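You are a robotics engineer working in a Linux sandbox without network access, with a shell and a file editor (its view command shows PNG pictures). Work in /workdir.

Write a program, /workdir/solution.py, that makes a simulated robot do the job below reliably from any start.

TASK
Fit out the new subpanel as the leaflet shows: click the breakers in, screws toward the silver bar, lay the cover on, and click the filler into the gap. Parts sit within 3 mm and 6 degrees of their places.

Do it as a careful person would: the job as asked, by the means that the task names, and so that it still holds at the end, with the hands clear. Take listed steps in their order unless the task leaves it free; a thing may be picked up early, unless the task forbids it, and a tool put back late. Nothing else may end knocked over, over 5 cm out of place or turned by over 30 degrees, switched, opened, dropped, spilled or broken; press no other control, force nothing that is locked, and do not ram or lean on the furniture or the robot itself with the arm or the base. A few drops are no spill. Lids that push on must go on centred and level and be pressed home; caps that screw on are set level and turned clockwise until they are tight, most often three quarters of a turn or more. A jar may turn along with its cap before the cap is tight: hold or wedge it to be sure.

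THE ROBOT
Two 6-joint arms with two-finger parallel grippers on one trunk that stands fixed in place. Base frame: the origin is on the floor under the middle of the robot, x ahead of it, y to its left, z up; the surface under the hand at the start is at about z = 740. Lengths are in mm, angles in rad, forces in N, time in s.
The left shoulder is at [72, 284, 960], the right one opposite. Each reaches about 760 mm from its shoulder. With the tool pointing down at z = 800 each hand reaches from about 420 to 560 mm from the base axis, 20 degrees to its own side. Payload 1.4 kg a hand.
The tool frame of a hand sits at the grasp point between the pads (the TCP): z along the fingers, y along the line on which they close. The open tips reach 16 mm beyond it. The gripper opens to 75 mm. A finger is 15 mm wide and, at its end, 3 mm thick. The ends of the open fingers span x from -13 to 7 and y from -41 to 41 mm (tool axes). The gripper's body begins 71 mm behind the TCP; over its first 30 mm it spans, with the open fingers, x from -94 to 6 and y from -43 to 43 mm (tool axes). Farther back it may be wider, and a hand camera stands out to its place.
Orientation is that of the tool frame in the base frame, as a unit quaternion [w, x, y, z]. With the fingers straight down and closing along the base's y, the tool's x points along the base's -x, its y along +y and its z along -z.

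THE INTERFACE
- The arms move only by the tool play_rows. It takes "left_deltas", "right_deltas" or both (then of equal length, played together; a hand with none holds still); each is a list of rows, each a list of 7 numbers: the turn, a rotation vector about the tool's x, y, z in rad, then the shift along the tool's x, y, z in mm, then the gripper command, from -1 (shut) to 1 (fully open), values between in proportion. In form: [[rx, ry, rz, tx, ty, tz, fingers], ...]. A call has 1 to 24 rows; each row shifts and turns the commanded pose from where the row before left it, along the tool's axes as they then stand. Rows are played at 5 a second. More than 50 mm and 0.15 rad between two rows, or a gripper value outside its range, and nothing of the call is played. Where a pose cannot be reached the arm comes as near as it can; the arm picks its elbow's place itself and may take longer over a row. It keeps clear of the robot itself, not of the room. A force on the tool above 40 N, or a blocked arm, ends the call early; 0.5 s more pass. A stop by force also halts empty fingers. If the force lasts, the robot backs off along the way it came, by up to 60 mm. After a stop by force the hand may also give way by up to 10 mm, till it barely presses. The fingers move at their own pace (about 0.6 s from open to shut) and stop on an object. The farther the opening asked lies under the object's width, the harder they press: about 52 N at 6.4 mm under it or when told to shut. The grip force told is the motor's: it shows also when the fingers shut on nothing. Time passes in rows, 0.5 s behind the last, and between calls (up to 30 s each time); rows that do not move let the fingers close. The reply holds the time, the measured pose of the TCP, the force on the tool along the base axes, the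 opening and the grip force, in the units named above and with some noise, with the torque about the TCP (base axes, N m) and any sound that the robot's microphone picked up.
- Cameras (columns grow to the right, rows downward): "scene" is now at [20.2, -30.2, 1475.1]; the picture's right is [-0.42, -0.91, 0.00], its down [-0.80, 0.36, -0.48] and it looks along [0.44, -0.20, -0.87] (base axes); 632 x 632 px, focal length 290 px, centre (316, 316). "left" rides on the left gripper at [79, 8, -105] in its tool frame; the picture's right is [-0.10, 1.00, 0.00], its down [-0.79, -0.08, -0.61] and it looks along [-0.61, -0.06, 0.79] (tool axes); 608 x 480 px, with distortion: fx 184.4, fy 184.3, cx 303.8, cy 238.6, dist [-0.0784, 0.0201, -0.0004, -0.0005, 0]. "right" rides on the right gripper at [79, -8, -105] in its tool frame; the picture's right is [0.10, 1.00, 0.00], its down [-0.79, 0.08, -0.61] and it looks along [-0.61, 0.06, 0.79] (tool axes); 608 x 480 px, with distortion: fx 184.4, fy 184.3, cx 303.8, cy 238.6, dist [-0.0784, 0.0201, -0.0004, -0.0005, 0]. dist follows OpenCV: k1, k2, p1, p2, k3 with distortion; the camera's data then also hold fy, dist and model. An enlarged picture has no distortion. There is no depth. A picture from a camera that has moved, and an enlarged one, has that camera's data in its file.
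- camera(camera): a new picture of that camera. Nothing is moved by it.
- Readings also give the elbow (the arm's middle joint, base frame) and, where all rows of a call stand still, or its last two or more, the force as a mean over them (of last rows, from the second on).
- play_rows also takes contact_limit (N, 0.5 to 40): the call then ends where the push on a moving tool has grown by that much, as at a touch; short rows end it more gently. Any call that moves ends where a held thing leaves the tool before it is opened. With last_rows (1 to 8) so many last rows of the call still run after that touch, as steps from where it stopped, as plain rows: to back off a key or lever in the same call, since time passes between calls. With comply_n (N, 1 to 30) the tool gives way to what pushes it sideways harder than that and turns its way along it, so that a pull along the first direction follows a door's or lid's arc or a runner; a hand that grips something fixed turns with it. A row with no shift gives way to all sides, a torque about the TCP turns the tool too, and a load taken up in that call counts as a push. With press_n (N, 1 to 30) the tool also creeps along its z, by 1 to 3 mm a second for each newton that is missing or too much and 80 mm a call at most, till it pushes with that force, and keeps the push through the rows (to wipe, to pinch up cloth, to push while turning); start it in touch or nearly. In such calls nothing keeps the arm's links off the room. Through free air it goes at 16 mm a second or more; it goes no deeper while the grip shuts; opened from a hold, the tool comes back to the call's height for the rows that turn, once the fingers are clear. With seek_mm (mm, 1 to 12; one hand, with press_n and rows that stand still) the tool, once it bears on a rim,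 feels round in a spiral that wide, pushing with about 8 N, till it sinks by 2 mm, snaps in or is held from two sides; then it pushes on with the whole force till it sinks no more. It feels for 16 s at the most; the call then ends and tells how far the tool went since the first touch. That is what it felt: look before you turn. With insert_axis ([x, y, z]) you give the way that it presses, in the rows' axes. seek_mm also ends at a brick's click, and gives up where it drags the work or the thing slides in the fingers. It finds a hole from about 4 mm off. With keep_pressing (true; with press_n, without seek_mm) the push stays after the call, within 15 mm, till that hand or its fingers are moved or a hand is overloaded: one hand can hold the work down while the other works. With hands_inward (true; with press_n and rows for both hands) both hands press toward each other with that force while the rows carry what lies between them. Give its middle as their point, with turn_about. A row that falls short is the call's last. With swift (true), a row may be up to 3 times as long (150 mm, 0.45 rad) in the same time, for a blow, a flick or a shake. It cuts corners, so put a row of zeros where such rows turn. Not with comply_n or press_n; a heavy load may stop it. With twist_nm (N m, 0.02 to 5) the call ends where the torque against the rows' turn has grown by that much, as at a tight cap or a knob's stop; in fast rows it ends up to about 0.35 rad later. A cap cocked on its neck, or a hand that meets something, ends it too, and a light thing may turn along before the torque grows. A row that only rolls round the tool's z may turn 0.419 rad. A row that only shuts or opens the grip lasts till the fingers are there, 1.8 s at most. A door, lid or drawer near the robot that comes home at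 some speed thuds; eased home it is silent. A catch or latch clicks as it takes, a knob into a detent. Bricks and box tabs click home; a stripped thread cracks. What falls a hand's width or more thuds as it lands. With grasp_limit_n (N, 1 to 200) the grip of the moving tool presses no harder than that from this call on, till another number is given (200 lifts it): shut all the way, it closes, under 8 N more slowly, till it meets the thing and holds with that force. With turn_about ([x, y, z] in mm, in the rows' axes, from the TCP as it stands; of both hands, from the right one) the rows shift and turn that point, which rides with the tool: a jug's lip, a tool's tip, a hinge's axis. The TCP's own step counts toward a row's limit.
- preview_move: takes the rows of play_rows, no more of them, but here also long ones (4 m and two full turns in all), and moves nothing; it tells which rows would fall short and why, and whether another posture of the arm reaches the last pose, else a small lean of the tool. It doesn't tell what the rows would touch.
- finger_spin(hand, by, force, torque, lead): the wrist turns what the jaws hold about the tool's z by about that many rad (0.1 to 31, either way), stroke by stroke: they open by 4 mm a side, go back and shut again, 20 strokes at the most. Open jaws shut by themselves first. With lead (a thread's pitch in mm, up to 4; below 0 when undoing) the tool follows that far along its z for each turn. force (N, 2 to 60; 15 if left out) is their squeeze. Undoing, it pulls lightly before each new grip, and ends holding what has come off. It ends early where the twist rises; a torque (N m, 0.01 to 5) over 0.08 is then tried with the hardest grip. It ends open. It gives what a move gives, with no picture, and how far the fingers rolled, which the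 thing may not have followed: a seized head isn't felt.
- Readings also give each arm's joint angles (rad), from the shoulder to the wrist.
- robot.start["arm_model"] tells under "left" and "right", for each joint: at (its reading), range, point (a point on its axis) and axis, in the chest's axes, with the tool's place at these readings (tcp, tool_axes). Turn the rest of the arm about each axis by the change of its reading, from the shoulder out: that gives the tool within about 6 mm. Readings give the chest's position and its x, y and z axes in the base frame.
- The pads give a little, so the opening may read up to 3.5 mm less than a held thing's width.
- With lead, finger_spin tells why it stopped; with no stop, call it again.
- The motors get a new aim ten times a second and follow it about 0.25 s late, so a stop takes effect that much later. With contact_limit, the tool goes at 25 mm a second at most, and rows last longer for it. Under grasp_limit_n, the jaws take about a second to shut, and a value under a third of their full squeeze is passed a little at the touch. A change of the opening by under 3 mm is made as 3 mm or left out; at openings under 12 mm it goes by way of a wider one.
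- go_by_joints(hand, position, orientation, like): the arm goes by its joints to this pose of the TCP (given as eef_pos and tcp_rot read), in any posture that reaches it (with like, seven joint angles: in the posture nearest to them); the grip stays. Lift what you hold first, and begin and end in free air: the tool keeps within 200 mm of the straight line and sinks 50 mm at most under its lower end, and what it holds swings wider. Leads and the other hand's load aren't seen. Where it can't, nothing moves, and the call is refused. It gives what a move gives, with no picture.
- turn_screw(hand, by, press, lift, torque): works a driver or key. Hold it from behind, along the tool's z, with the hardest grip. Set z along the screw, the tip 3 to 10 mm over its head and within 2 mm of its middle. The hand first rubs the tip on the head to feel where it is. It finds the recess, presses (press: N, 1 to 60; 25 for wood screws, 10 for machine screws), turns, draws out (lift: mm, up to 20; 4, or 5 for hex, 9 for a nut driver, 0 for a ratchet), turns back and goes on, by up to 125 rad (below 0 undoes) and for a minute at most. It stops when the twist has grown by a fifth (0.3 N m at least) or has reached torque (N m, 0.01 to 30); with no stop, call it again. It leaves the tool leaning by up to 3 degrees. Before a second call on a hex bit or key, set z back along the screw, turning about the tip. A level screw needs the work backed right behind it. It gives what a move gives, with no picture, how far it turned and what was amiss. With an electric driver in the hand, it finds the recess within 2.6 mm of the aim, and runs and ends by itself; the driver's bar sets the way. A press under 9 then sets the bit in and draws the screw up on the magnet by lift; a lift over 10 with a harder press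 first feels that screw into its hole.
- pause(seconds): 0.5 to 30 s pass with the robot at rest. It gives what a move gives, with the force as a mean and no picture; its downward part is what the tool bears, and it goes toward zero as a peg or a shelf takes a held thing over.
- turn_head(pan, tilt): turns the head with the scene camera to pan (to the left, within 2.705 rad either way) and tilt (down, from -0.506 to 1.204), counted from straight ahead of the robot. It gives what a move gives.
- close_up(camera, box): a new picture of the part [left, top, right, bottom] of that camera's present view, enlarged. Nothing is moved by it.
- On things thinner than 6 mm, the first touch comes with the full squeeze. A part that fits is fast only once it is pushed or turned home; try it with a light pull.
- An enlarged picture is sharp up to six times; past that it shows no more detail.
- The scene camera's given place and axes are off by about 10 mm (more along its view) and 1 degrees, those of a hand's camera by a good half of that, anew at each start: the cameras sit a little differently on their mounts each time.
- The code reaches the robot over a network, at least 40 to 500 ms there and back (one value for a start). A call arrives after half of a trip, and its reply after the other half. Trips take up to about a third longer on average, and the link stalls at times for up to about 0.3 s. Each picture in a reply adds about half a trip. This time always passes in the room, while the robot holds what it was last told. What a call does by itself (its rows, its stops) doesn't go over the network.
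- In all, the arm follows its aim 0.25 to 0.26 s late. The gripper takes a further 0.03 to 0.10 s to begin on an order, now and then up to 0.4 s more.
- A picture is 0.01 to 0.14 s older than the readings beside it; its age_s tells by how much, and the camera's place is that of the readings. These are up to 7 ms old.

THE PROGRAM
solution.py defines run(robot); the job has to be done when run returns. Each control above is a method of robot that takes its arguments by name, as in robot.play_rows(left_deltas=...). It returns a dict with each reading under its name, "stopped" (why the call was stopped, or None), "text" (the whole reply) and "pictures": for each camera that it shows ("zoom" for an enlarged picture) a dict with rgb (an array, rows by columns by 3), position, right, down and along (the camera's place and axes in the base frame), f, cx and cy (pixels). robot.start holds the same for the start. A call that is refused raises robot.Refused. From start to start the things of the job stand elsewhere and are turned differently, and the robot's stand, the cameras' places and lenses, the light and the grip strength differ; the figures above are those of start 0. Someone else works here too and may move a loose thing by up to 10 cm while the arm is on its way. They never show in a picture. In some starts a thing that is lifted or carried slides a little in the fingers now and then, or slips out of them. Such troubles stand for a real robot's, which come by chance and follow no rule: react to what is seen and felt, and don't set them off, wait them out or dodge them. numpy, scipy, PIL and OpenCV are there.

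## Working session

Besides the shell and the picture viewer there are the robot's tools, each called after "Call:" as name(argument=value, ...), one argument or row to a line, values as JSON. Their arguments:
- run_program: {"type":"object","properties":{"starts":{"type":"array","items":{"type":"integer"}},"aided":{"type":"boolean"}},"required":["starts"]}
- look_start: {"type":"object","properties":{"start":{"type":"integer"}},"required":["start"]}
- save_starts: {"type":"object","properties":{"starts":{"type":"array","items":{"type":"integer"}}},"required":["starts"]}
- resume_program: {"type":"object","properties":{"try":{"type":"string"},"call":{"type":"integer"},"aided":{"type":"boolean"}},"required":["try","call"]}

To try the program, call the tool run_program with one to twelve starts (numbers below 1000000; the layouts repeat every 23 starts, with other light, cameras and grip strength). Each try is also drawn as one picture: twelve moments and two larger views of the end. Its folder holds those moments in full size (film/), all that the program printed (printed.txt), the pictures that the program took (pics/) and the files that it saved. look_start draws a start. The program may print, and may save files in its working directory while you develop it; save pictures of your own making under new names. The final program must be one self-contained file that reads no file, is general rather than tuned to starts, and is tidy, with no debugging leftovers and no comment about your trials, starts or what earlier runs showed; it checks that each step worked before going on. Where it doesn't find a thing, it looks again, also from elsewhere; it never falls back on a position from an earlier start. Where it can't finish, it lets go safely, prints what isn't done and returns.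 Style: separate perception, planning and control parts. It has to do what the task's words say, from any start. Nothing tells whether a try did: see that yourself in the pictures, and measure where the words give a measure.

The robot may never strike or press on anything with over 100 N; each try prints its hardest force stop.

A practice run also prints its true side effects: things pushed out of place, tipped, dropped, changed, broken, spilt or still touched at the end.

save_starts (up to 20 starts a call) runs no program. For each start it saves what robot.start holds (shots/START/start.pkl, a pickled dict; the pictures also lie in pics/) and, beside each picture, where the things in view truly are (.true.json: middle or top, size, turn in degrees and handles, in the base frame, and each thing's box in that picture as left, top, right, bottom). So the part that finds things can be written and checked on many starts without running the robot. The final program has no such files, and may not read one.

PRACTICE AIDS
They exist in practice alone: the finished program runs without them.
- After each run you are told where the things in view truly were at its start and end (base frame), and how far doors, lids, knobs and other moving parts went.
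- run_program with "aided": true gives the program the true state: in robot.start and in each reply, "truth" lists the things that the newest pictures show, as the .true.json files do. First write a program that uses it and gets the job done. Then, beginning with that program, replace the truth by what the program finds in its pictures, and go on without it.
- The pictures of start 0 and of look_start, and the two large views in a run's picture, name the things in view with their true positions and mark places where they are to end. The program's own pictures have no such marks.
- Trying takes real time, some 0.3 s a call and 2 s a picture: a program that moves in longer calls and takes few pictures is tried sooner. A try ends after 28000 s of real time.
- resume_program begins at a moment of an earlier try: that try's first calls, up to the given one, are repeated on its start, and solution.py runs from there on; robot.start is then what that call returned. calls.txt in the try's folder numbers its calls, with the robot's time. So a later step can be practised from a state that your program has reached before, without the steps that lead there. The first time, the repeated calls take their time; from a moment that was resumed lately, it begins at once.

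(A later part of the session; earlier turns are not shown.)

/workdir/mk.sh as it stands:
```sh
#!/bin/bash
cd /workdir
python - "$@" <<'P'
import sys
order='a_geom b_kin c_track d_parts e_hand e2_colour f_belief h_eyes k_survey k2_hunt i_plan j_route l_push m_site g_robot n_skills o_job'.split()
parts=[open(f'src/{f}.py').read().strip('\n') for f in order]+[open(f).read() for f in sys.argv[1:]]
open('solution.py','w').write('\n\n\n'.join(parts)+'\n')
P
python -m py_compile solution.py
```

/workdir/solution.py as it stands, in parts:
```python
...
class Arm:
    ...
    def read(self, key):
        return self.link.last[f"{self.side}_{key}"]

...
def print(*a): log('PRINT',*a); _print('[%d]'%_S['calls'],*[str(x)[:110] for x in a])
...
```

Call:
resume_program(
  try="074_start33",
  call=990,
  aided=true,
)

```text
start 33: the program ran to its end; ended at 1514 s after 195 calls; force stops 0; side effects: none; picture: runs/076_start33/film.png
truly, at the start (base frame, mm): new subpanel middle [422.0, -249.0, 774.0], turned -7.0 degrees; subpanel cover middle [725.0, 192.0, 750.0], turned 83.0 degrees; double breaker middle [463.0, 292.0, 765.0], turned -141.0 degrees; twenty amp breaker middle [287.0, 135.0, 752.0], turned 68.0 degrees; fifteen amp breaker middle [566.0, -585.0, 752.0], turned 175.0 degrees; ground fault breaker middle [507.0, 29.0, 752.0], turned 157.0 degrees; twenty amp breaker middle [289.0, -64.0, 752.0], turned -92.0 degrees; fifteen amp breaker middle [319.0, -440.0, 752.0], turned 132.0 degrees; fifteen amp breaker middle [427.0, -651.0, 752.0], turned -33.0 degrees; twenty amp breaker middle [456.0, -462.0, 752.0], turned -132.0 degrees; filler plate middle [562.0, -414.0, 750.0], turned 39.0 degrees
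truly, at the end (base frame, mm): new subpanel middle [422.0, -249.0, 774.0], turned -7.0 degrees; subpanel cover middle [421.0, -249.0, 810.0], turned -7.0 degrees; double breaker middle [323.0, -222.0, 794.0], turned -7.0 degrees; twenty amp breaker middle [537.0, -248.0, 794.0], turned -7.0 degrees; fifteen amp breaker middle [512.0, -245.0, 794.0], turned -7.0 degrees; ground fault breaker middle [411.0, -233.0, 794.0], turned -7.0 degrees; twenty amp breaker middle [361.0, -227.0, 794.0], turned -7.0 degrees; fifteen amp breaker middle [487.0, -242.0, 794.0], turned -7.0 degrees; fifteen amp breaker middle [386.0, -230.0, 794.0], turned -7.0 degrees; twenty amp breaker middle [437.0, -236.0, 794.0], turned -7.0 degrees; filler plate middle [461.0, -239.0, 821.0], turned 173.0 degrees
[1036] Setback: the panel is not where it was
[1047] Setback: the cover is off its seat
[1185] The subpanel is fitted out.
[1185] FINISHED real 1448
```

```bash
cd /workdir; grep -v "bear\|feel" runs/076_start33/log.txt | cut -c1-170 | head -70
```

```text
[990 1215] STEP lay_cover real 1009
[990 1215] STEP fit_filler real 1010
[1001 1221]     look head leaflet #0 sc 0.97 least 0.97 merit 0.97 moved [ 0.  0. -0.] 0.2deg   
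[1001 1221]     look head panel #0 sc 0.45 least 0.33 merit 0.36 moved [-6.4  8.8  0.2] 1.3deg   FAILED
[1001 1221]     look head filler #0 sc 0.73 least 0.73 merit 0.73 moved [ 0.  0. -0.] 0.1deg   
[1001 1221]     look head panel #0 sc 0.48 least 0.37 merit 0.40 moved [ 6.7 -1.1  0.3] 1.3deg   
[1001 1221]   survey [('lea', [841, -293]), ('pan', [415, -244]), ('fil', [555, -418])]
[1001 1221]   pick right filler N-12/59 [ 555.4 -417.8  749.9]
[1004 1243]     look right filler #1 sc 0.79 least 0.79 merit 0.79 moved [-0.8 -0.5 -1.2] 1.0deg   
[1007 1246]     look right filler #2 sc 0.79 least 0.79 merit 0.79 moved [-0.4 -0.1 -1.1] 0.2deg   
[1015 1254]     opening 0 -> 10.9 [5.3, -1.8, 0.8]
[1017 1255]     inhand #3 sc 0.76 least 0.76 merit 0.76 moved [-0.1  0.3  0.7] 0.2deg off nominal [-0.1 -0.1  0.8] [ 0.1  0.1 -0.1] 
[1017 1255]   install right filler N-12/59
[1021 1263]     look right panel #4 sc 0.42 least 0.42 merit 0.41 moved [ 3.9  1.2 -3.4] 0.3deg   
[1022 1263]     inhand #5 sc 0.67 least 0.67 merit 0.67 moved [-0.  -0.1  0.1] 0.2deg off nominal [-0.2 -0.1  0.9] [ 0.  -0.  -0.1] 
[1028 1269]     look right panel #6 sc 0.31 least 0.31 merit 0.31 moved [-0.1 -0.7 -0. ] 0.3deg   
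[1028 1269]     inhand #7 sc 0.67 least 0.67 merit 0.67 moved [ 0.   0.4 -0.4] 0.5deg off nominal [ 0.  -0.1  0.4] [-0.1  0.3  0.3] 
[1028 1269]     rel [-0.  -1.5 23.7] [ 0.2 -0.2  0.5]
[1032 1274]     lowered [ 0.8 -2.1 19.5] [-0.2 -0.4 -0. ] F [1.5, 1.6, 12.5]
[1036 1276]     look right panel #8 sc 0.40 least 0.40 merit 0.40 moved [ 0.4 -0.3 -0.8] 0.1deg   FAILED
[1036 1276] PRINT Setback: the panel is not where it was
[1047 1287]     look head leaflet #8 sc 0.97 least 0.97 merit 0.97 moved [ 0.  0. -0.] 0.2deg   
[1047 1287]     look head panel #8 sc 0.47 least 0.37 merit 0.40 moved [-2.3 -0.7  0.2] 1.3deg   FAILED
[1047 1287]     look head panel #8 sc 0.47 least 0.37 merit 0.39 moved [ 7.8 -1.4  0.3] 1.4deg   FAILED
[1047 1287] PRINT Setback: the cover is off its seat
[1058 1311]     look head leaflet #8 sc 0.97 least 0.97 merit 0.97 moved [ 0. -0. -0.] 0.2deg   
[1058 1311]     look head panel #8 sc 0.30 least 0.30 merit 0.29 moved [-2.3  6.7  0.2] 0.5deg   FAILED
[1058 1311]     look head cover #8 sc 0.29 least 0.29 merit 0.26 moved [-1.2 -1.9 -0.5] 0.9deg   FAILED
[1058 1311]   look_for_fallen cover [ 415.4 -243.7  785.6]
[1060 1311]     hunt #9 43s [ 415. -244.] T:[ 422. -237.  821.] t7 | 1.83 [ 419. -243.  814.] t6 | 1.69 [ 418. -243.  814.] t7 | 1.47 [ 400. -235.  833.] t10
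[1064 1357]     choose True [ 418.7 -242.9  813.9] t6 True
[1064 1357]     look head cover #18 sc 0.69 least 0.67 merit 0.69 moved [-0.2  0.2  0.3] 0.3deg   
[1064 1357]     look left cover #19 sc 0.75 least 0.75 merit 0.71 moved [-1.   0.9  7.7] 0.9deg   
[1064 1357]   survey [('lea', [841, -293]), ('pan', [415, -244]), ('cov', [418, -242])]
[1064 1357]   set_down right [ 360.  -538.   749.9] [0. 0. 1.]
[1070 1382]     inhand #20 sc 0.70 least 0.70 merit 0.70 moved [0.2 0.2 0.4] 2.8deg off nominal [ 0.2 -0.1  0.7] [-0.  -2.4 -0. ] 
[1077 1389]     opening 22 -> 21.6 [2.0, -1.0, 3.0]
[1079 1391]     look right filler #21 sc 0.74 least 0.74 merit 0.74 moved [ 2.4 -0.4  0.7] 0.4deg   
[1079 1391]   pick right cover N+0/150 [ 417.7 -242.   815.5]
[1082 1400]     look right cover #22 sc 0.78 least 0.78 merit 0.77 moved [-4.2  2.9  3.2] 0.5deg   
[1085 1402]     look right cover #23 sc 0.77 least 0.77 merit 0.77 moved [-0.3  0.2  0.9] 0.2deg   
[1088 1406]     opening 0 -> 48.2 [-1.3, -0.1, 0.6]
[1090 1408]     inhand #24 sc 0.74 least 0.74 merit 0.73 moved [ 0.5  0.1 -0.2] 0.4deg off nominal [ 0.6 -0.2 -0.2] [ 0.1 -0.3 -0.2] 
[1091 1410]   install right cover N+0/150
[1094 1413]     look right panel #25 sc 0.76 least 0.76 merit 0.76 moved [-3.5 -7.1 -1. ] 0.3deg   
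[1095 1413]     inhand #26 sc 0.69 least 0.69 merit 0.68 moved [-0.1  0.2  0.2] 0.2deg off nominal [ 0.4 -0.3  0. ] [ 0.1 -0.2 -0.1] 
[1100 1418]     look right panel #27 sc 0.78 least 0.78 merit 0.77 moved [ 0.2 -1.  -0.1] 0.1deg   
[1100 1418]     inhand #28 sc 0.69 least 0.69 merit 0.69 moved [-0.1  0.1  0.1] 0.1deg off nominal [ 0.3 -0.5  0.1] [ 0.1 -0.1 -0. ] 
[1100 1418]     rel [-0.5  1.1 37.3] [ 0.1 -0.2  0. ]
[1106 1423]     look right panel #29 sc 0.79 least 0.79 merit 0.79 moved [ 0.  -0.1 -0.3] 0.2deg   
[1106 1423]     inhand #30 sc 0.68 least 0.68 merit 0.68 moved [ 0.1 -0.1 -0.2] 0.1deg off nominal [ 0.4 -0.4 -0.1] [ 0.  -0.2 -0.1] 
[1106 1423]     rel [-0.4  0.3 17.4] [-0.1  0.7 -0.1]
[1117 1432]     lowered [ 0.1 -0.3 -1.8] [-0. -0.  0.] F [6.3, 1.1, 9.8]
[1119 1435]     opening 64 -> 64.1 [-2.5, 0.0, -0.5]
[1133 1446]     look head leaflet #30 sc 0.97 least 0.97 merit 0.97 moved [ 0. -0. -0.] 0.2deg   
[1133 1446]     look head panel #30 sc 0.67 least 0.67 merit 0.63 moved [ 1.4 -1.6 -1. ] 0.6deg   
[1133 1446]     look head filler #30 sc 0.84 least 0.84 merit 0.84 moved [-2.  -0.2 -0. ] 0.6deg   
[1133 1446]   survey [('lea', [841, -293]), ('pan', [414, -252]), ('fil', [363, -541])]
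[1133 1446]   pick right filler N+0/76 [ 362.7 -541.   749.9]
[1136 1456]     look right filler #31 sc 0.74 least 0.74 merit 0.74 moved [-0.9 -3.3 -0.4] 0.6deg   
[1139 1459]     look right filler #32 sc 0.71 least 0.71 merit 0.71 moved [-1.  -0.7  1. ] 0.6deg   
[1143 1464]     opening 0 -> 10.9 [1.0, -1.1, 0.2]
[1145 1465]     inhand #33 sc 0.76 least 0.76 merit 0.76 moved [0.7 0.9 0.6] 0.4deg off nominal [ 1.1 -0.1  0.6] [-0.2 -0.3  0.1] 
[1145 1465]   install right filler N+0/76
[1150 1476]     look right panel #34 sc 0.73 least 0.73 merit 0.72 moved [ 1.3  1.9 -2.1] 0.4deg   
[1151 1476]     inhand #35 sc 0.74 least 0.74 merit 0.74 moved [0.  0.  0.1] 0.2deg off nominal [ 1.1 -0.1  0.7] [-0.2 -0.5  0.1] 
[1156 1482]     look right panel #36 sc 0.64 least 0.64 merit 0.64 moved [0.4 0.9 0.4] 0.3deg   
[1156 1482]     inhand #37 sc 0.74 least 0.74 merit 0.74 moved [-0.   0.2  0.2] 0.2deg off nominal [ 1.  -0.   0.9] [-0.3 -0.6 -0.1] 
[1156 1482]     rel [-0.7  1.  24.6] [-0.3 -0.3  0.1]
[1163 1488]     look right panel #38 sc 0.65 least 0.65 merit 0.64 moved [0.1 0.7 0.1] 0.0deg   
```

```bash
cd /workdir && ./mk.sh && python -m py_compile solution.py && wc -l solution.py && awk 'length>120{print FILENAME": "FNR}' solution.py; grep -n "truth\|open(\|pickle\|CFG\|log(" solution.py; python -m pyflakes solution.py 2>&1 | head; python - <<'E'
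import ast,re,collections
src=open('/workdir/solution.py').read(); t=ast.parse(src)
words=collections.Counter(re.findall(r'[A-Za-z_]\w*',src))
for n in ast.walk(t):
    if isinstance(n,(ast.FunctionDef,ast.ClassDef)) and words[n.name]<2: print('unused',n.name)
    if isinstance(n,ast.Name) and isinstance(n.ctx,ast.Store) and words[n.id]<2: print('unused var',n.id,n.lineno)
    if isinstance(n,ast.Attribute) and isinstance(n.ctx,ast.Store) and words[n.attr]<2: print('unused attr',n.attr,n.lineno)
    if isinstance(n,(ast.Import,ast.ImportFrom)):
        for a in n.names:
            if words[(a.asname or a.name).split('.')[0]]<2: print('unused import',a.name)
E
cp solution.py tmp/final_v3.py; sed -n 1,30p solution.py
```

```text
2978 solution.py
241:        self.tone = blurred(np.log(self.rgb.astype(np.float32) + 24), 0.7)
python3.13: No module named pyflakes
"""Fits out a subpanel as its leaflet shows: the breakers first, then the cover, then the filler.

Perception  fits models of the parts to the edges in pictures, and learns the errors of cameras and arms as it goes.
Planning    chooses grasps, regrasps by way of the table, pushes for what lies too far, and free paths.
Control     plays the moves, feels for contact and listens for the catches.

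A step that goes otherwise than planned raises a Setback; the table is then looked over and the step is tried again.
Lengths are in mm and forces in N; poses are 4 x 4 matrices in the robot's base frame unless said otherwise.
"""

import itertools

import cv2
import numpy as np
from scipy.optimize import linear_sum_assignment
from scipy.spatial.transform import Rotation

# ======================================================================================
# Geometry
# ======================================================================================

EX, EY, EZ = np.eye(3)


def unit(v):
    v = np.asarray(v, float)
    return v / np.maximum(np.linalg.norm(v, axis=-1, keepdims=True), 1e-12)


def rot(vector):
```

Call:
run_program(
  starts=[35,36,37,38,41,43,44,45,62,63,65,75],
  aided=false,
)

```text
start 35: the program ran to its end; ended at 1567 s after 1130 calls; force stops 0; side effects: none; picture: runs/077_start35/film.png
truly, at the start (base frame, mm): new subpanel middle [581.0, -41.0, 774.0], turned -89.0 degrees; subpanel cover middle [707.0, 265.0, 750.0], turned 167.0 degrees; double breaker middle [443.0, 222.0, 765.0], turned 170.0 degrees; twenty amp breaker middle [314.0, 318.0, 752.0], turned -95.0 degrees; fifteen amp breaker middle [423.0, -393.0, 752.0], turned -23.0 degrees; ground fault breaker middle [584.0, 491.0, 752.0], turned 72.0 degrees; twenty amp breaker middle [325.0, 24.0, 752.0], turned -15.0 degrees; fifteen amp breaker middle [640.0, -287.0, 752.0], turned 114.0 degrees; fifteen amp breaker middle [375.0, -94.0, 752.0], turned -172.0 degrees; twenty amp breaker middle [452.0, -264.0, 752.0], turned -87.0 degrees; filler plate middle [518.0, -449.0, 750.0], turned 40.0 degrees
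truly, at the end (base frame, mm): new subpanel middle [418.0, -70.0, 774.0], turned -91.0 degrees; subpanel cover middle [419.0, -70.0, 810.0], turned -91.0 degrees; double breaker middle [434.0, 32.0, 794.0], turned -91.0 degrees; twenty amp breaker middle [433.0, -6.0, 794.0], turned -91.0 degrees; fifteen amp breaker middle [432.0, -133.0, 794.0], turned -90.0 degrees; ground fault breaker middle [433.0, -57.0, 794.0], turned -91.0 degrees; twenty amp breaker middle [432.0, -184.0, 794.0], turned -91.0 degrees; fifteen amp breaker middle [433.0, -32.0, 794.0], turned -91.0 degrees; fifteen amp breaker middle [432.0, -159.0, 794.0], turned -91.0 degrees; twenty amp breaker middle [433.0, -83.0, 794.0], turned -91.0 degrees; filler plate middle [434.0, -109.0, 821.0], turned -91.0 degrees
The subpanel is fitted out.

start 36: the program ran to its end; ended at 1818 s after 1204 calls; force stops 0; side effects: none; picture: runs/077_start36/film.png
truly, at the start (base frame, mm): new subpanel middle [570.0, -40.0, 774.0], turned -90.0 degrees; subpanel cover middle [759.0, 333.0, 750.0], turned 171.0 degrees; double breaker middle [465.0, 437.0, 765.0], turned 141.0 degrees; twenty amp breaker middle [503.0, 182.0, 752.0], turned 178.0 degrees; fifteen amp breaker middle [381.0, -511.0, 752.0], turned -4.0 degrees; ground fault breaker middle [432.0, 290.0, 752.0], turned -99.0 degrees; twenty amp breaker middle [348.0, 65.0, 752.0], turned 44.0 degrees; fifteen amp breaker middle [617.0, -366.0, 752.0], turned -146.0 degrees; fifteen amp breaker middle [639.0, -254.0, 752.0], turned -60.0 degrees; twenty amp breaker middle [312.0, -311.0, 752.0], turned -113.0 degrees; filler plate middle [506.0, -322.0, 750.0], turned 34.0 degrees
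truly, at the end (base frame, mm): new subpanel middle [411.0, -60.0, 774.0], turned -91.0 degrees; subpanel cover middle [412.0, -60.0, 810.0], turned -91.0 degrees; double breaker middle [427.0, 42.0, 794.0], turned -91.0 degrees; twenty amp breaker middle [427.0, 4.0, 794.0], turned -91.0 degrees; fifteen amp breaker middle [426.0, -123.0, 794.0], turned -91.0 degrees; ground fault breaker middle [426.0, -47.0, 794.0], turned -90.0 degrees; twenty amp breaker middle [426.0, -73.0, 794.0], turned -90.0 degrees; fifteen amp breaker middle [427.0, -22.0, 794.0], turned -91.0 degrees; fifteen amp breaker middle [425.0, -149.0, 794.0], turned -91.0 degrees; twenty amp breaker middle [425.0, -174.0, 794.0], turned -91.0 degrees; filler plate middle [426.0, -98.0, 821.0], turned -91.0 degrees
The subpanel is fitted out.

start 37: the program ran to its end; ended at 1678 s after 1325 calls; force stops 0; side effects: none; picture: runs/077_start37/film.png
truly, at the start (base frame, mm): new subpanel middle [548.0, -105.0, 774.0], turned 91.0 degrees; subpanel cover middle [722.0, 254.0, 750.0], turned 175.0 degrees; double breaker middle [485.0, 410.0, 765.0], turned 177.0 degrees; twenty amp breaker middle [330.0, 63.0, 752.0], turned -84.0 degrees; fifteen amp breaker middle [331.0, -293.0, 752.0], turned 22.0 degrees; ground fault breaker middle [457.0, 185.0, 752.0], turned 105.0 degrees; twenty amp breaker middle [309.0, 359.0, 752.0], turned 63.0 degrees; fifteen amp breaker middle [438.0, -359.0, 752.0], turned -78.0 degrees; fifteen amp breaker middle [371.0, -562.0, 752.0], turned 144.0 degrees; twenty amp breaker middle [610.0, -457.0, 752.0], turned 95.0 degrees; filler plate middle [622.0, -349.0, 750.0], turned 105.0 degrees
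truly, at the end (base frame, mm): new subpanel middle [548.0, -106.0, 774.0], turned 91.0 degrees; subpanel cover middle [548.0, -106.0, 810.0], turned 91.0 degrees; double breaker middle [535.0, -208.0, 794.0], turned 90.0 degrees; twenty amp breaker middle [531.0, 8.0, 794.0], turned 91.0 degrees; fifteen amp breaker middle [534.0, -145.0, 794.0], turned 92.0 degrees; ground fault breaker middle [533.0, -119.0, 794.0], turned 92.0 degrees; twenty amp breaker middle [534.0, -170.0, 794.0], turned 91.0 degrees; fifteen amp breaker middle [532.0, -43.0, 794.0], turned 91.0 degrees; fifteen amp breaker middle [531.0, -18.0, 794.0], turned 92.0 degrees; twenty amp breaker middle [533.0, -94.0, 794.0], turned 91.0 degrees; filler plate middle [533.0, -68.0, 821.0], turned -89.0 degrees
Setback: the twenty slipped out of the fingers
Setback: the fifteen slipped out of the fingers
Setback: cannot get a good hold of the fifteen
Setback: cannot get a good hold of the fifteen
Setback: the twenty slipped out of the fingers
The subpanel is fitted out.

start 38: the program ran to its end; ended at 1330 s after 1115 calls; force stops 0; side effects: none; picture: runs/077_start38/film.png
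truly, at the start (base frame, mm): new subpanel middle [581.0, -35.0, 774.0], turned -87.0 degrees; subpanel cover middle [788.0, 353.0, 750.0], turned 104.0 degrees; double breaker middle [533.0, 443.0, 765.0], turned -90.0 degrees; twenty amp breaker middle [381.0, 43.0, 752.0], turned 114.0 degrees; fifteen amp breaker middle [562.0, -431.0, 752.0], turned -78.0 degrees; ground fault breaker middle [470.0, 214.0, 752.0], turned 146.0 degrees; twenty amp breaker middle [305.0, 259.0, 752.0], turned -59.0 degrees; fifteen amp breaker middle [402.0, -149.0, 752.0], turned 48.0 degrees; fifteen amp breaker middle [534.0, -291.0, 752.0], turned 156.0 degrees; twenty amp breaker middle [563.0, -556.0, 752.0], turned 179.0 degrees; filler plate middle [361.0, -282.0, 750.0], turned 90.0 degrees
truly, at the end (base frame, mm): new subpanel middle [414.0, -54.0, 774.0], turned -88.0 degrees; subpanel cover middle [413.0, -54.0, 810.0], turned -89.0 degrees; double breaker middle [425.0, 48.0, 794.0], turned -89.0 degrees; twenty amp breaker middle [427.0, 10.0, 794.0], turned -89.0 degrees; fifteen amp breaker middle [430.0, -117.0, 794.0], turned -89.0 degrees; ground fault breaker middle [428.0, -41.0, 794.0], turned -88.0 degrees; twenty amp breaker middle [432.0, -168.0, 794.0], turned -89.0 degrees; fifteen amp breaker middle [427.0, -15.0, 794.0], turned -88.0 degrees; fifteen amp breaker middle [431.0, -142.0, 794.0], turned -89.0 degrees; twenty amp breaker middle [429.0, -66.0, 794.0], turned -88.0 degrees; filler plate middle [429.0, -91.0, 821.0], turned -89.0 degrees
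The subpanel is fitted out.

start 41: the program ran to its end; ended at 1980 s after 1349 calls; force stops 0; side effects: none; picture: runs/077_start41/film.png
truly, at the start (base frame, mm): new subpanel middle [570.0, -90.0, 774.0], turned -90.0 degrees; subpanel cover middle [743.0, 323.0, 750.0], turned 60.0 degrees; double breaker middle [490.0, 355.0, 765.0], turned -47.0 degrees; twenty amp breaker middle [698.0, 27.0, 778.0], turned 175.0 degrees; fifteen amp breaker middle [389.0, -240.0, 752.0], turned -135.0 degrees; ground fault breaker middle [340.0, 145.0, 752.0], turned 115.0 degrees; twenty amp breaker middle [491.0, 203.0, 752.0], turned 160.0 degrees; fifteen amp breaker middle [373.0, 18.0, 752.0], turned 91.0 degrees; fifteen amp breaker middle [476.0, -469.0, 752.0], turned -127.0 degrees; twenty amp breaker middle [429.0, -372.0, 752.0], turned -60.0 degrees; filler plate middle [533.0, -325.0, 750.0], turned 165.0 degrees
truly, at the end (base frame, mm): new subpanel middle [416.0, -89.0, 774.0], turned -89.0 degrees; subpanel cover middle [417.0, -89.0, 810.0], turned -89.0 degrees; double breaker middle [429.0, 13.0, 794.0], turned -89.0 degrees; twenty amp breaker middle [433.0, -203.0, 794.0], turned -89.0 degrees; fifteen amp breaker middle [433.0, -178.0, 794.0], turned -89.0 degrees; ground fault breaker middle [431.0, -76.0, 794.0], turned -89.0 degrees; twenty amp breaker middle [431.0, -102.0, 794.0], turned -89.0 degrees; fifteen amp breaker middle [432.0, -152.0, 794.0], turned -90.0 degrees; fifteen amp breaker middle [430.0, -51.0, 794.0], turned -89.0 degrees; twenty amp breaker middle [430.0, -25.0, 794.0], turned -89.0 degrees; filler plate middle [432.0, -127.0, 821.0], turned 91.0 degrees
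Setback: the fingers met something on the way in
Setback: the twenty is not where it was
Setback: the twenty slipped out of the fingers
Setback: the twenty slipped out of the fingers
Setback: the cover slipped out of the fingers
The subpanel is fitted out.

start 43: the program ran to its end; ended at 1478 s after 1054 calls; force stops 0; side effects: none; picture: runs/077_start43/film.png
truly, at the start (base frame, mm): new subpanel middle [422.0, -210.0, 774.0], turned -3.0 degrees; subpanel cover middle [741.0, 186.0, 750.0], turned -62.0 degrees; double breaker middle [515.0, 233.0, 765.0], turned -148.0 degrees; twenty amp breaker middle [331.0, 217.0, 752.0], turned 84.0 degrees; fifteen amp breaker middle [566.0, -423.0, 752.0], turned 124.0 degrees; ground fault breaker middle [285.0, -35.0, 752.0], turned 13.0 degrees; twenty amp breaker middle [406.0, 14.0, 752.0], turned -50.0 degrees; fifteen amp breaker middle [505.0, -394.0, 752.0], turned 3.0 degrees; fifteen amp breaker middle [597.0, -554.0, 752.0], turned 140.0 degrees; twenty amp breaker middle [293.0, -502.0, 752.0], turned -77.0 degrees; filler plate middle [412.0, -589.0, 750.0], turned 138.0 degrees
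truly, at the end (base frame, mm): new subpanel middle [422.0, -210.0, 774.0], turned -3.0 degrees; subpanel cover middle [421.0, -211.0, 810.0], turned -3.0 degrees; double breaker middle [321.0, -190.0, 794.0], turned -3.0 degrees; twenty amp breaker middle [537.0, -201.0, 794.0], turned -2.0 degrees; fifteen amp breaker middle [384.0, -193.0, 794.0], turned -3.0 degrees; ground fault breaker middle [410.0, -195.0, 794.0], turned -3.0 degrees; twenty amp breaker middle [359.0, -192.0, 794.0], turned -3.0 degrees; fifteen amp breaker middle [486.0, -198.0, 794.0], turned -3.0 degrees; fifteen amp breaker middle [511.0, -200.0, 794.0], turned -2.0 degrees; twenty amp breaker middle [435.0, -196.0, 794.0], turned -3.0 degrees; filler plate middle [460.0, -198.0, 821.0], turned -3.0 degrees
The subpanel is fitted out.

start 44: the program ran to its end; ended at 1656 s after 1270 calls; force stops 0; side effects: none; picture: runs/077_start44/film.png
truly, at the start (base frame, mm): new subpanel middle [587.0, -35.0, 774.0], turned -88.0 degrees; subpanel cover middle [780.0, 337.0, 750.0], turned -133.0 degrees; double breaker middle [342.0, 370.0, 765.0], turned 71.0 degrees; twenty amp breaker middle [360.0, -75.0, 752.0], turned 7.0 degrees; fifteen amp breaker middle [499.0, -510.0, 752.0], turned -109.0 degrees; ground fault breaker middle [394.0, 168.0, 752.0], turned 125.0 degrees; twenty amp breaker middle [463.0, 291.0, 752.0], turned 6.0 degrees; fifteen amp breaker middle [638.0, -262.0, 752.0], turned -174.0 degrees; fifteen amp breaker middle [390.0, -440.0, 752.0], turned 47.0 degrees; twenty amp breaker middle [737.0, -422.0, 752.0], turned 47.0 degrees; filler plate middle [436.0, -201.0, 750.0], turned 96.0 degrees
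truly, at the end (base frame, mm): new subpanel middle [520.0, -58.0, 774.0], turned -86.0 degrees; subpanel cover middle [520.0, -57.0, 810.0], turned -86.0 degrees; double breaker middle [527.0, 44.0, 794.0], turned -86.0 degrees; twenty amp breaker middle [530.0, 6.0, 794.0], turned -86.0 degrees; fifteen amp breaker middle [532.0, -19.0, 794.0], turned -86.0 degrees; ground fault breaker middle [534.0, -44.0, 794.0], turned -86.0 degrees; twenty amp breaker middle [535.0, -70.0, 794.0], turned -86.0 degrees; fifteen amp breaker middle [539.0, -120.0, 794.0], turned -86.0 degrees; fifteen amp breaker middle [541.0, -146.0, 794.0], turned -87.0 degrees; twenty amp breaker middle [543.0, -171.0, 794.0], turned -87.0 degrees; filler plate middle [538.0, -94.0, 821.0], turned 94.0 degrees
Setback: no free way for the right hand
The subpanel is fitted out.

start 45: the program ran to its end; ended at 1565 s after 1174 calls; force stops 0; side effects: none; picture: runs/077_start45/film.png
truly, at the start (base frame, mm): new subpanel middle [552.0, -125.0, 774.0], turned 87.0 degrees; subpanel cover middle [744.0, 346.0, 750.0], turned -159.0 degrees; double breaker middle [299.0, 434.0, 765.0], turned 15.0 degrees; twenty amp breaker middle [291.0, 63.0, 752.0], turned 30.0 degrees; fifteen amp breaker middle [356.0, -368.0, 752.0], turned -20.0 degrees; ground fault breaker middle [482.0, 185.0, 752.0], turned -130.0 degrees; twenty amp breaker middle [363.0, 202.0, 752.0], turned 88.0 degrees; fifteen amp breaker middle [534.0, -359.0, 752.0], turned -3.0 degrees; fifteen amp breaker middle [431.0, -533.0, 752.0], turned 3.0 degrees; twenty amp breaker middle [342.0, -233.0, 752.0], turned 8.0 degrees; filler plate middle [568.0, -547.0, 750.0], turned 115.0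 degrees
truly, at the end (base frame, mm): new subpanel middle [551.0, -126.0, 774.0], turned 87.0 degrees; subpanel cover middle [552.0, -127.0, 810.0], turned 87.0 degrees; double breaker middle [531.0, -227.0, 794.0], turned 87.0 degrees; twenty amp breaker middle [537.0, -113.0, 794.0], turned 87.0 degrees; fifteen amp breaker middle [539.0, -62.0, 794.0], turned 86.0 degrees; ground fault breaker middle [535.0, -138.0, 794.0], turned 87.0 degrees; twenty amp breaker middle [542.0, -11.0, 794.0], turned 88.0 degrees; fifteen amp breaker middle [534.0, -163.0, 794.0], turned 88.0 degrees; fifteen amp breaker middle [541.0, -36.0, 794.0], turned 87.0 degrees; twenty amp breaker middle [533.0, -189.0, 794.0], turned 88.0 degrees; filler plate middle [539.0, -88.0, 821.0], turned -93.0 degrees
Setback: the fifteen is not where it was
Setback: the fifteen slipped out of the fingers
The subpanel is fitted out.

start 62: the program ran to its end; ended at 1588 s after 1251 calls; force stops 0; side effects: none; picture: runs/077_start62/film.png
truly, at the start (base frame, mm): new subpanel middle [588.0, -19.0, 774.0], turned -91.0 degrees; subpanel cover middle [798.0, 340.0, 750.0], turned -80.0 degrees; double breaker middle [400.0, 401.0, 765.0], turned 4.0 degrees; twenty amp breaker middle [423.0, 292.0, 752.0], turned -57.0 degrees; fifteen amp breaker middle [656.0, -512.0, 752.0], turned -64.0 degrees; ground fault breaker middle [395.0, 153.0, 752.0], turned -122.0 degrees; twenty amp breaker middle [412.0, -8.0, 752.0], turned -147.0 degrees; fifteen amp breaker middle [343.0, -269.0, 752.0], turned -2.0 degrees; fifteen amp breaker middle [499.0, -269.0, 752.0], turned -177.0 degrees; twenty amp breaker middle [409.0, -439.0, 752.0], turned -161.0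 degrees; filler plate middle [536.0, -545.0, 750.0], turned 0.0 degrees
truly, at the end (base frame, mm): new subpanel middle [466.0, -15.0, 774.0], turned -89.0 degrees; subpanel cover middle [467.0, -15.0, 810.0], turned -89.0 degrees; double breaker middle [480.0, 87.0, 794.0], turned -89.0 degrees; twenty amp breaker middle [483.0, -129.0, 794.0], turned -90.0 degrees; fifteen amp breaker middle [482.0, -103.0, 794.0], turned -89.0 degrees; ground fault breaker middle [481.0, -2.0, 794.0], turned -90.0 degrees; twenty amp breaker middle [480.0, 49.0, 794.0], turned -90.0 degrees; fifteen amp breaker middle [482.0, -78.0, 794.0], turned -90.0 degrees; fifteen amp breaker middle [481.0, 24.0, 794.0], turned -90.0 degrees; twenty amp breaker middle [481.0, -27.0, 794.0], turned -89.0 degrees; filler plate middle [483.0, -53.0, 821.0], turned -89.0 degrees
Setback: the ground fault slipped out of the fingers
Setback: the fingers met something on the way in
Setback: the twenty is not where it was
Setback: the twenty slipped out of the fingers
Setback: the cover slipped out of the fingers
The subpanel is fitted out.

start 63: the program ran to its end; ended at 1458 s after 1088 calls; force stops 0; side effects: none; picture: runs/077_start63/film.png
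truly, at the start (base frame, mm): new subpanel middle [610.0, -65.0, 774.0], turned -89.0 degrees; subpanel cover middle [806.0, 343.0, 750.0], turned 177.0 degrees; double breaker middle [457.0, 426.0, 765.0], turned 148.0 degrees; twenty amp breaker middle [429.0, 194.0, 778.0], turned -92.0 degrees; fifteen amp breaker middle [423.0, -267.0, 752.0], turned -95.0 degrees; ground fault breaker middle [542.0, 295.0, 752.0], turned -94.0 degrees; twenty amp breaker middle [289.0, 162.0, 752.0], turned -157.0 degrees; fifteen amp breaker middle [298.0, -353.0, 752.0], turned -33.0 degrees; fifteen amp breaker middle [665.0, -387.0, 752.0], turned -180.0 degrees; twenty amp breaker middle [406.0, -93.0, 752.0], turned -64.0 degrees; filler plate middle [479.0, -385.0, 750.0], turned 1.0 degrees
truly, at the end (base frame, mm): new subpanel middle [544.0, -63.0, 774.0], turned -89.0 degrees; subpanel cover middle [545.0, -63.0, 810.0], turned -89.0 degrees; double breaker middle [556.0, 38.0, 794.0], turned -88.0 degrees; twenty amp breaker middle [559.0, -76.0, 794.0], turned -88.0 degrees; fifteen amp breaker middle [558.0, -25.0, 794.0], turned -88.0 degrees; ground fault breaker middle [558.0, -50.0, 794.0], turned -89.0 degrees; twenty amp breaker middle [562.0, -177.0, 794.0], turned -89.0 degrees; fifteen amp breaker middle [561.0, -152.0, 794.0], turned -88.0 degrees; fifteen amp breaker middle [560.0, -127.0, 794.0], turned -88.0 degrees; twenty amp breaker middle [557.0, 0.0, 794.0], turned -89.0 degrees; filler plate middle [561.0, -101.0, 821.0], turned 91.0 degrees
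The subpanel is fitted out.

start 65: the program ran to its end; ended at 1660 s after 1289 calls; force stops 0; side effects: none; picture: runs/077_start65/film.png
truly, at the start (base frame, mm): new subpanel middle [601.0, -44.0, 774.0], turned -91.0 degrees; subpanel cover middle [799.0, 345.0, 750.0], turned -116.0 degrees; double breaker middle [531.0, 361.0, 765.0], turned -57.0 degrees; twenty amp breaker middle [409.0, 117.0, 752.0], turned -136.0 degrees; fifteen amp breaker middle [375.0, -504.0, 752.0], turned -5.0 degrees; ground fault breaker middle [536.0, 227.0, 752.0], turned 71.0 degrees; twenty amp breaker middle [320.0, 249.0, 752.0], turned 147.0 degrees; fifteen amp breaker middle [574.0, -272.0, 752.0], turned 54.0 degrees; fifteen amp breaker middle [313.0, -319.0, 752.0], turned 13.0 degrees; twenty amp breaker middle [495.0, -317.0, 778.0], turned 178.0 degrees; filler plate middle [505.0, -407.0, 750.0], turned -149.0 degrees
truly, at the end (base frame, mm): new subpanel middle [476.0, -39.0, 774.0], turned -90.0 degrees; subpanel cover middle [477.0, -39.0, 810.0], turned -90.0 degrees; double breaker middle [492.0, 63.0, 794.0], turned -91.0 degrees; twenty amp breaker middle [491.0, -52.0, 794.0], turned -91.0 degrees; fifteen amp breaker middle [491.0, -103.0, 793.0], turned -91.0 degrees; ground fault breaker middle [492.0, -27.0, 794.0], turned -90.0 degrees; twenty amp breaker middle [491.0, -154.0, 794.0], turned -91.0 degrees; fifteen amp breaker middle [491.0, -128.0, 794.0], turned -91.0 degrees; fifteen amp breaker middle [492.0, -1.0, 794.0], turned -91.0 degrees; twenty amp breaker middle [492.0, 24.0, 794.0], turned -91.0 degrees; filler plate middle [492.0, -77.0, 821.0], turned 90.0 degrees
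Setback: the double slipped out of the fingers
Setback: the cover slipped out of the fingers
The subpanel is fitted out.

start 75: the program ran to its end; ended at 2009 s after 1243 calls; force stops 0; side effects: none; picture: runs/077_start75/film.png
truly, at the start (base frame, mm): new subpanel middle [578.0, -34.0, 774.0], turned -88.0 degrees; subpanel cover middle [782.0, 345.0, 750.0], turned 74.0 degrees; double breaker middle [423.0, 402.0, 765.0], turned -14.0 degrees; twenty amp breaker middle [354.0, 190.0, 752.0], turned 37.0 degrees; fifteen amp breaker middle [331.0, -514.0, 752.0], turned 53.0 degrees; ground fault breaker middle [386.0, 9.0, 752.0], turned -140.0 degrees; twenty amp breaker middle [551.0, 308.0, 752.0], turned 69.0 degrees; fifteen amp breaker middle [640.0, -264.0, 752.0], turned -76.0 degrees; fifteen amp breaker middle [353.0, -98.0, 752.0], turned 36.0 degrees; twenty amp breaker middle [501.0, -249.0, 752.0], turned -74.0 degrees; filler plate middle [629.0, -439.0, 750.0], turned -76.0 degrees
truly, at the end (base frame, mm): new subpanel middle [404.0, -37.0, 774.0], turned -87.0 degrees; subpanel cover middle [403.0, -36.0, 810.0], turned -87.0 degrees; double breaker middle [413.0, 65.0, 794.0], turned -87.0 degrees; twenty amp breaker middle [420.0, -49.0, 794.0], turned -87.0 degrees; fifteen amp breaker middle [424.0, -125.0, 794.0], turned -87.0 degrees; ground fault breaker middle [418.0, -23.0, 794.0], turned -87.0 degrees; twenty amp breaker middle [415.0, 27.0, 794.0], turned -87.0 degrees; fifteen amp breaker middle [417.0, 2.0, 794.0], turned -87.0 degrees; fifteen amp breaker middle [423.0, -99.0, 794.0], turned -87.0 degrees; twenty amp breaker middle [426.0, -150.0, 794.0], turned -87.0 degrees; filler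 plate middle [420.0, -73.0, 821.0], turned 93.0 degrees
The subpanel is fitted out.
```

```bash
cd /workdir && cmp solution.py tmp/final_v3.py && ls runs/077_start35 runs/077_start35/film && grep -n "^def slot_x" -A3 solution.py && grep -n "^SLOT_\|SLOT_LINE," solution.py | head -3 && cat > tmp/chk.py <<'E'
import numpy as np
# panel, cover, double, 20, 15, GF, 20, 15, 15, 20, filler  (x, y, z, turn) from the run's reply
R={35:"418 -70 774 -91;419 -70 810 -91;434 32 794 -91;433 -6 794 -91;432 -133 794 -90;433 -57 794 -91;432 -184 794 -91;433 -32 794 -91;432 -159 794 -91;433 -83 794 -91;434 -109 821 -91",
36:"411 -60 774 -91;412 -60 810 -91;427 42 794 -91;427 4 794 -91;426 -123 794 -91;426 -47 794 -90;426 -73 794 -90;427 -22 794 -91;425 -149 794 -91;425 -174 794 -91;426 -98 821 -91",
37:"548 -106 774 91;548 -106 810 91;535 -208 794 90;531 8 794 91;534 -145 794 92;533 -119 794 92;534 -170 794 91;532 -43 794 91;531 -18 794 92;533 -94 794 91;533 -68 821 -89",
38:"414 -54 774 -88;413 -54 810 -89;425 48 794 -89;427 10 794 -89;430 -117 794 -89;428 -41 794 -88;432 -168 794 -89;427 -15 794 -88;431 -142 794 -89;429 -66 794 -88;429 -91 821 -89",
41:"416 -89 774 -89;417 -89 810 -89;429 13 794 -89;433 -203 794 -89;433 -178 794 -89;431 -76 794 -89;431 -102 794 -89;432 -152 794 -90;430 -51 794 -89;430 -25 794 -89;432 -127 821 91",
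43:"422 -210 774 -3;421 -211 810 -3;321 -190 794 -3;537 -201 794 -2;384 -193 794 -3;410 -195 794 -3;359 -192 794 -3;486 -198 794 -3;511 -200 794 -2;435 -196 794 -3;460 -198 821 -3",
44:"520 -58 774 -86;520 -57 810 -86;527 44 794 -86;530 6 794 -86;532 -19 794 -86;534 -44 794 -86;535 -70 794 -86;539 -120 794 -86;541 -146 794 -87;543 -171 794 -87;538 -94 821 94",
45:"551 -126 774 87;552 -127 810 87;531 -227 794 87;537 -113 794 87;539 -62 794 86;535 -138 794 87;542 -11 794 88;534 -163 794 88;541 -36 794 87;533 -189 794 88;539 -88 821 -93",
62:"466 -15 774 -89;467 -15 810 -89;480 87 794 -89;483 -129 794 -90;482 -103 794 -89;481 -2 794 -90;480 49 794 -90;482 -78 794 -90;481 24 794 -90;481 -27 794 -89;483 -53 821 -89",
63:"544 -63 774 -89;545 -63 810 -89;556 38 794 -88;559 -76 794 -88;558 -25 794 -88;558 -50 794 -89;562 -177 794 -89;561 -152 794 -88;560 -127 794 -88;557 0 794 -89;561 -101 821 91",
65:"476 -39 774 -90;477 -39 810 -90;492 63 794 -91;491 -52 794 -91;491 -103 793 -91;492 -27 794 -90;491 -154 794 -91;491 -128 794 -91;492 -1 794 -91;492 24 794 -91;492 -77 821 90",
75:"404 -37 774 -87;403 -36 810 -87;413 65 794 -87;420 -49 794 -87;424 -125 794 -87;418 -23 794 -87;415 27 794 -87;417 2 794 -87;423 -99 794 -87;426 -150 794 -87;420 -73 821 93"}
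names="cover 30 20 15 GF 20 15 15 20 fill".split()
for s,t in R.items():
    a=np.array([[float(v) for v in r.split()] for r in t.split(';')]); p=a[0]; c,n=np.cos(np.radians(p[3])),np.sin(np.radians(p[3]))
    loc=(a[1:,:2]-p[:2])@np.array([[c,-n],[n,c]]); slot=loc[:,0]/25.4+5.5
    want=np.c_[(np.round(slot*2)/2-5.5)*25.4,np.full(10,15.)]; want[0]=0
    turn=(a[1:,3]-p[3]+180)%360-180; turn[-1]=(turn[-1]+90)%180-90
    print(s,'worst %.1f mm %.0f deg'%(np.linalg.norm(loc-want,axis=1).max(),abs(turn).max()),' '.join('%g:%s'%(round(slot[k]*2)/2,names[k]) for k in 1+np.argsort(slot[1:])))
E
python tmp/chk.py
```

```text
runs/077_start35:
calls.txt
film
film.png
pics
printed.txt
solution.py

runs/077_start35/film:
00_0s.png
01_60s.png
02_125s.png
03_181s.png
04_261s.png
05_361s.png
06_563s.png
07_770s.png
08_957s.png
09_1120s.png
10_1377s.png
11_1567s.png
616:def slot_x(number):
617-    return (number - 5.5) * PITCH
618-
619-
606:SLOT_FLOOR, SLOT_LINE = 17.0, 15.0
1893:    return pose(None, [slot_x(slot), SLOT_LINE, SLOT_FLOOR - 0.8])
2090:        ends = np.array([[x, SLOT_LINE, 0, 1] for x in sym(130)]).T
35 worst 1.8 mm 1 deg 1.5:30 3:20 4:15 5:GF 6:20 7:fill 8:15 9:15 10:20
36 worst 1.3 mm 1 deg 1.5:30 3:20 4:15 5:GF 6:20 7:fill 8:15 9:15 10:20
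37 worst 0.8 mm 1 deg 1.5:30 3:20 4:15 5:GF 6:20 7:fill 8:15 9:15 10:20
38 worst 1.4 mm 1 deg 1.5:30 3:20 4:15 5:GF 6:20 7:fill 8:15 9:15 10:20
41 worst 1.0 mm 1 deg 1.5:30 3:20 4:15 5:GF 6:20 7:fill 8:15 9:15 10:20
43 worst 1.4 mm 1 deg 1.5:30 3:20 4:15 5:GF 6:20 7:fill 8:15 9:15 10:20
44 worst 1.0 mm 1 deg 1.5:30 3:20 4:15 5:GF 6:20 7:fill 8:15 9:15 10:20
45 worst 1.4 mm 1 deg 1.5:30 3:20 4:15 5:GF 6:20 7:fill 8:15 9:15 10:20
62 worst 1.3 mm 1 deg 1.5:30 3:20 4:15 5:GF 6:20 7:fill 8:15 9:15 10:20
63 worst 1.5 mm 1 deg 1.5:30 3:20 4:15 5:GF 6:20 7:fill 8:15 9:15 10:20
65 worst 1.2 mm 1 deg 1.5:30 3:20 4:15 5:GF 6:20 7:fill 8:15 9:15 10:20
75 worst 1.6 mm 0 deg 1.5:30 3:20 4:15 5:GF 6:20 7:fill 8:15 9:15 10:20
```

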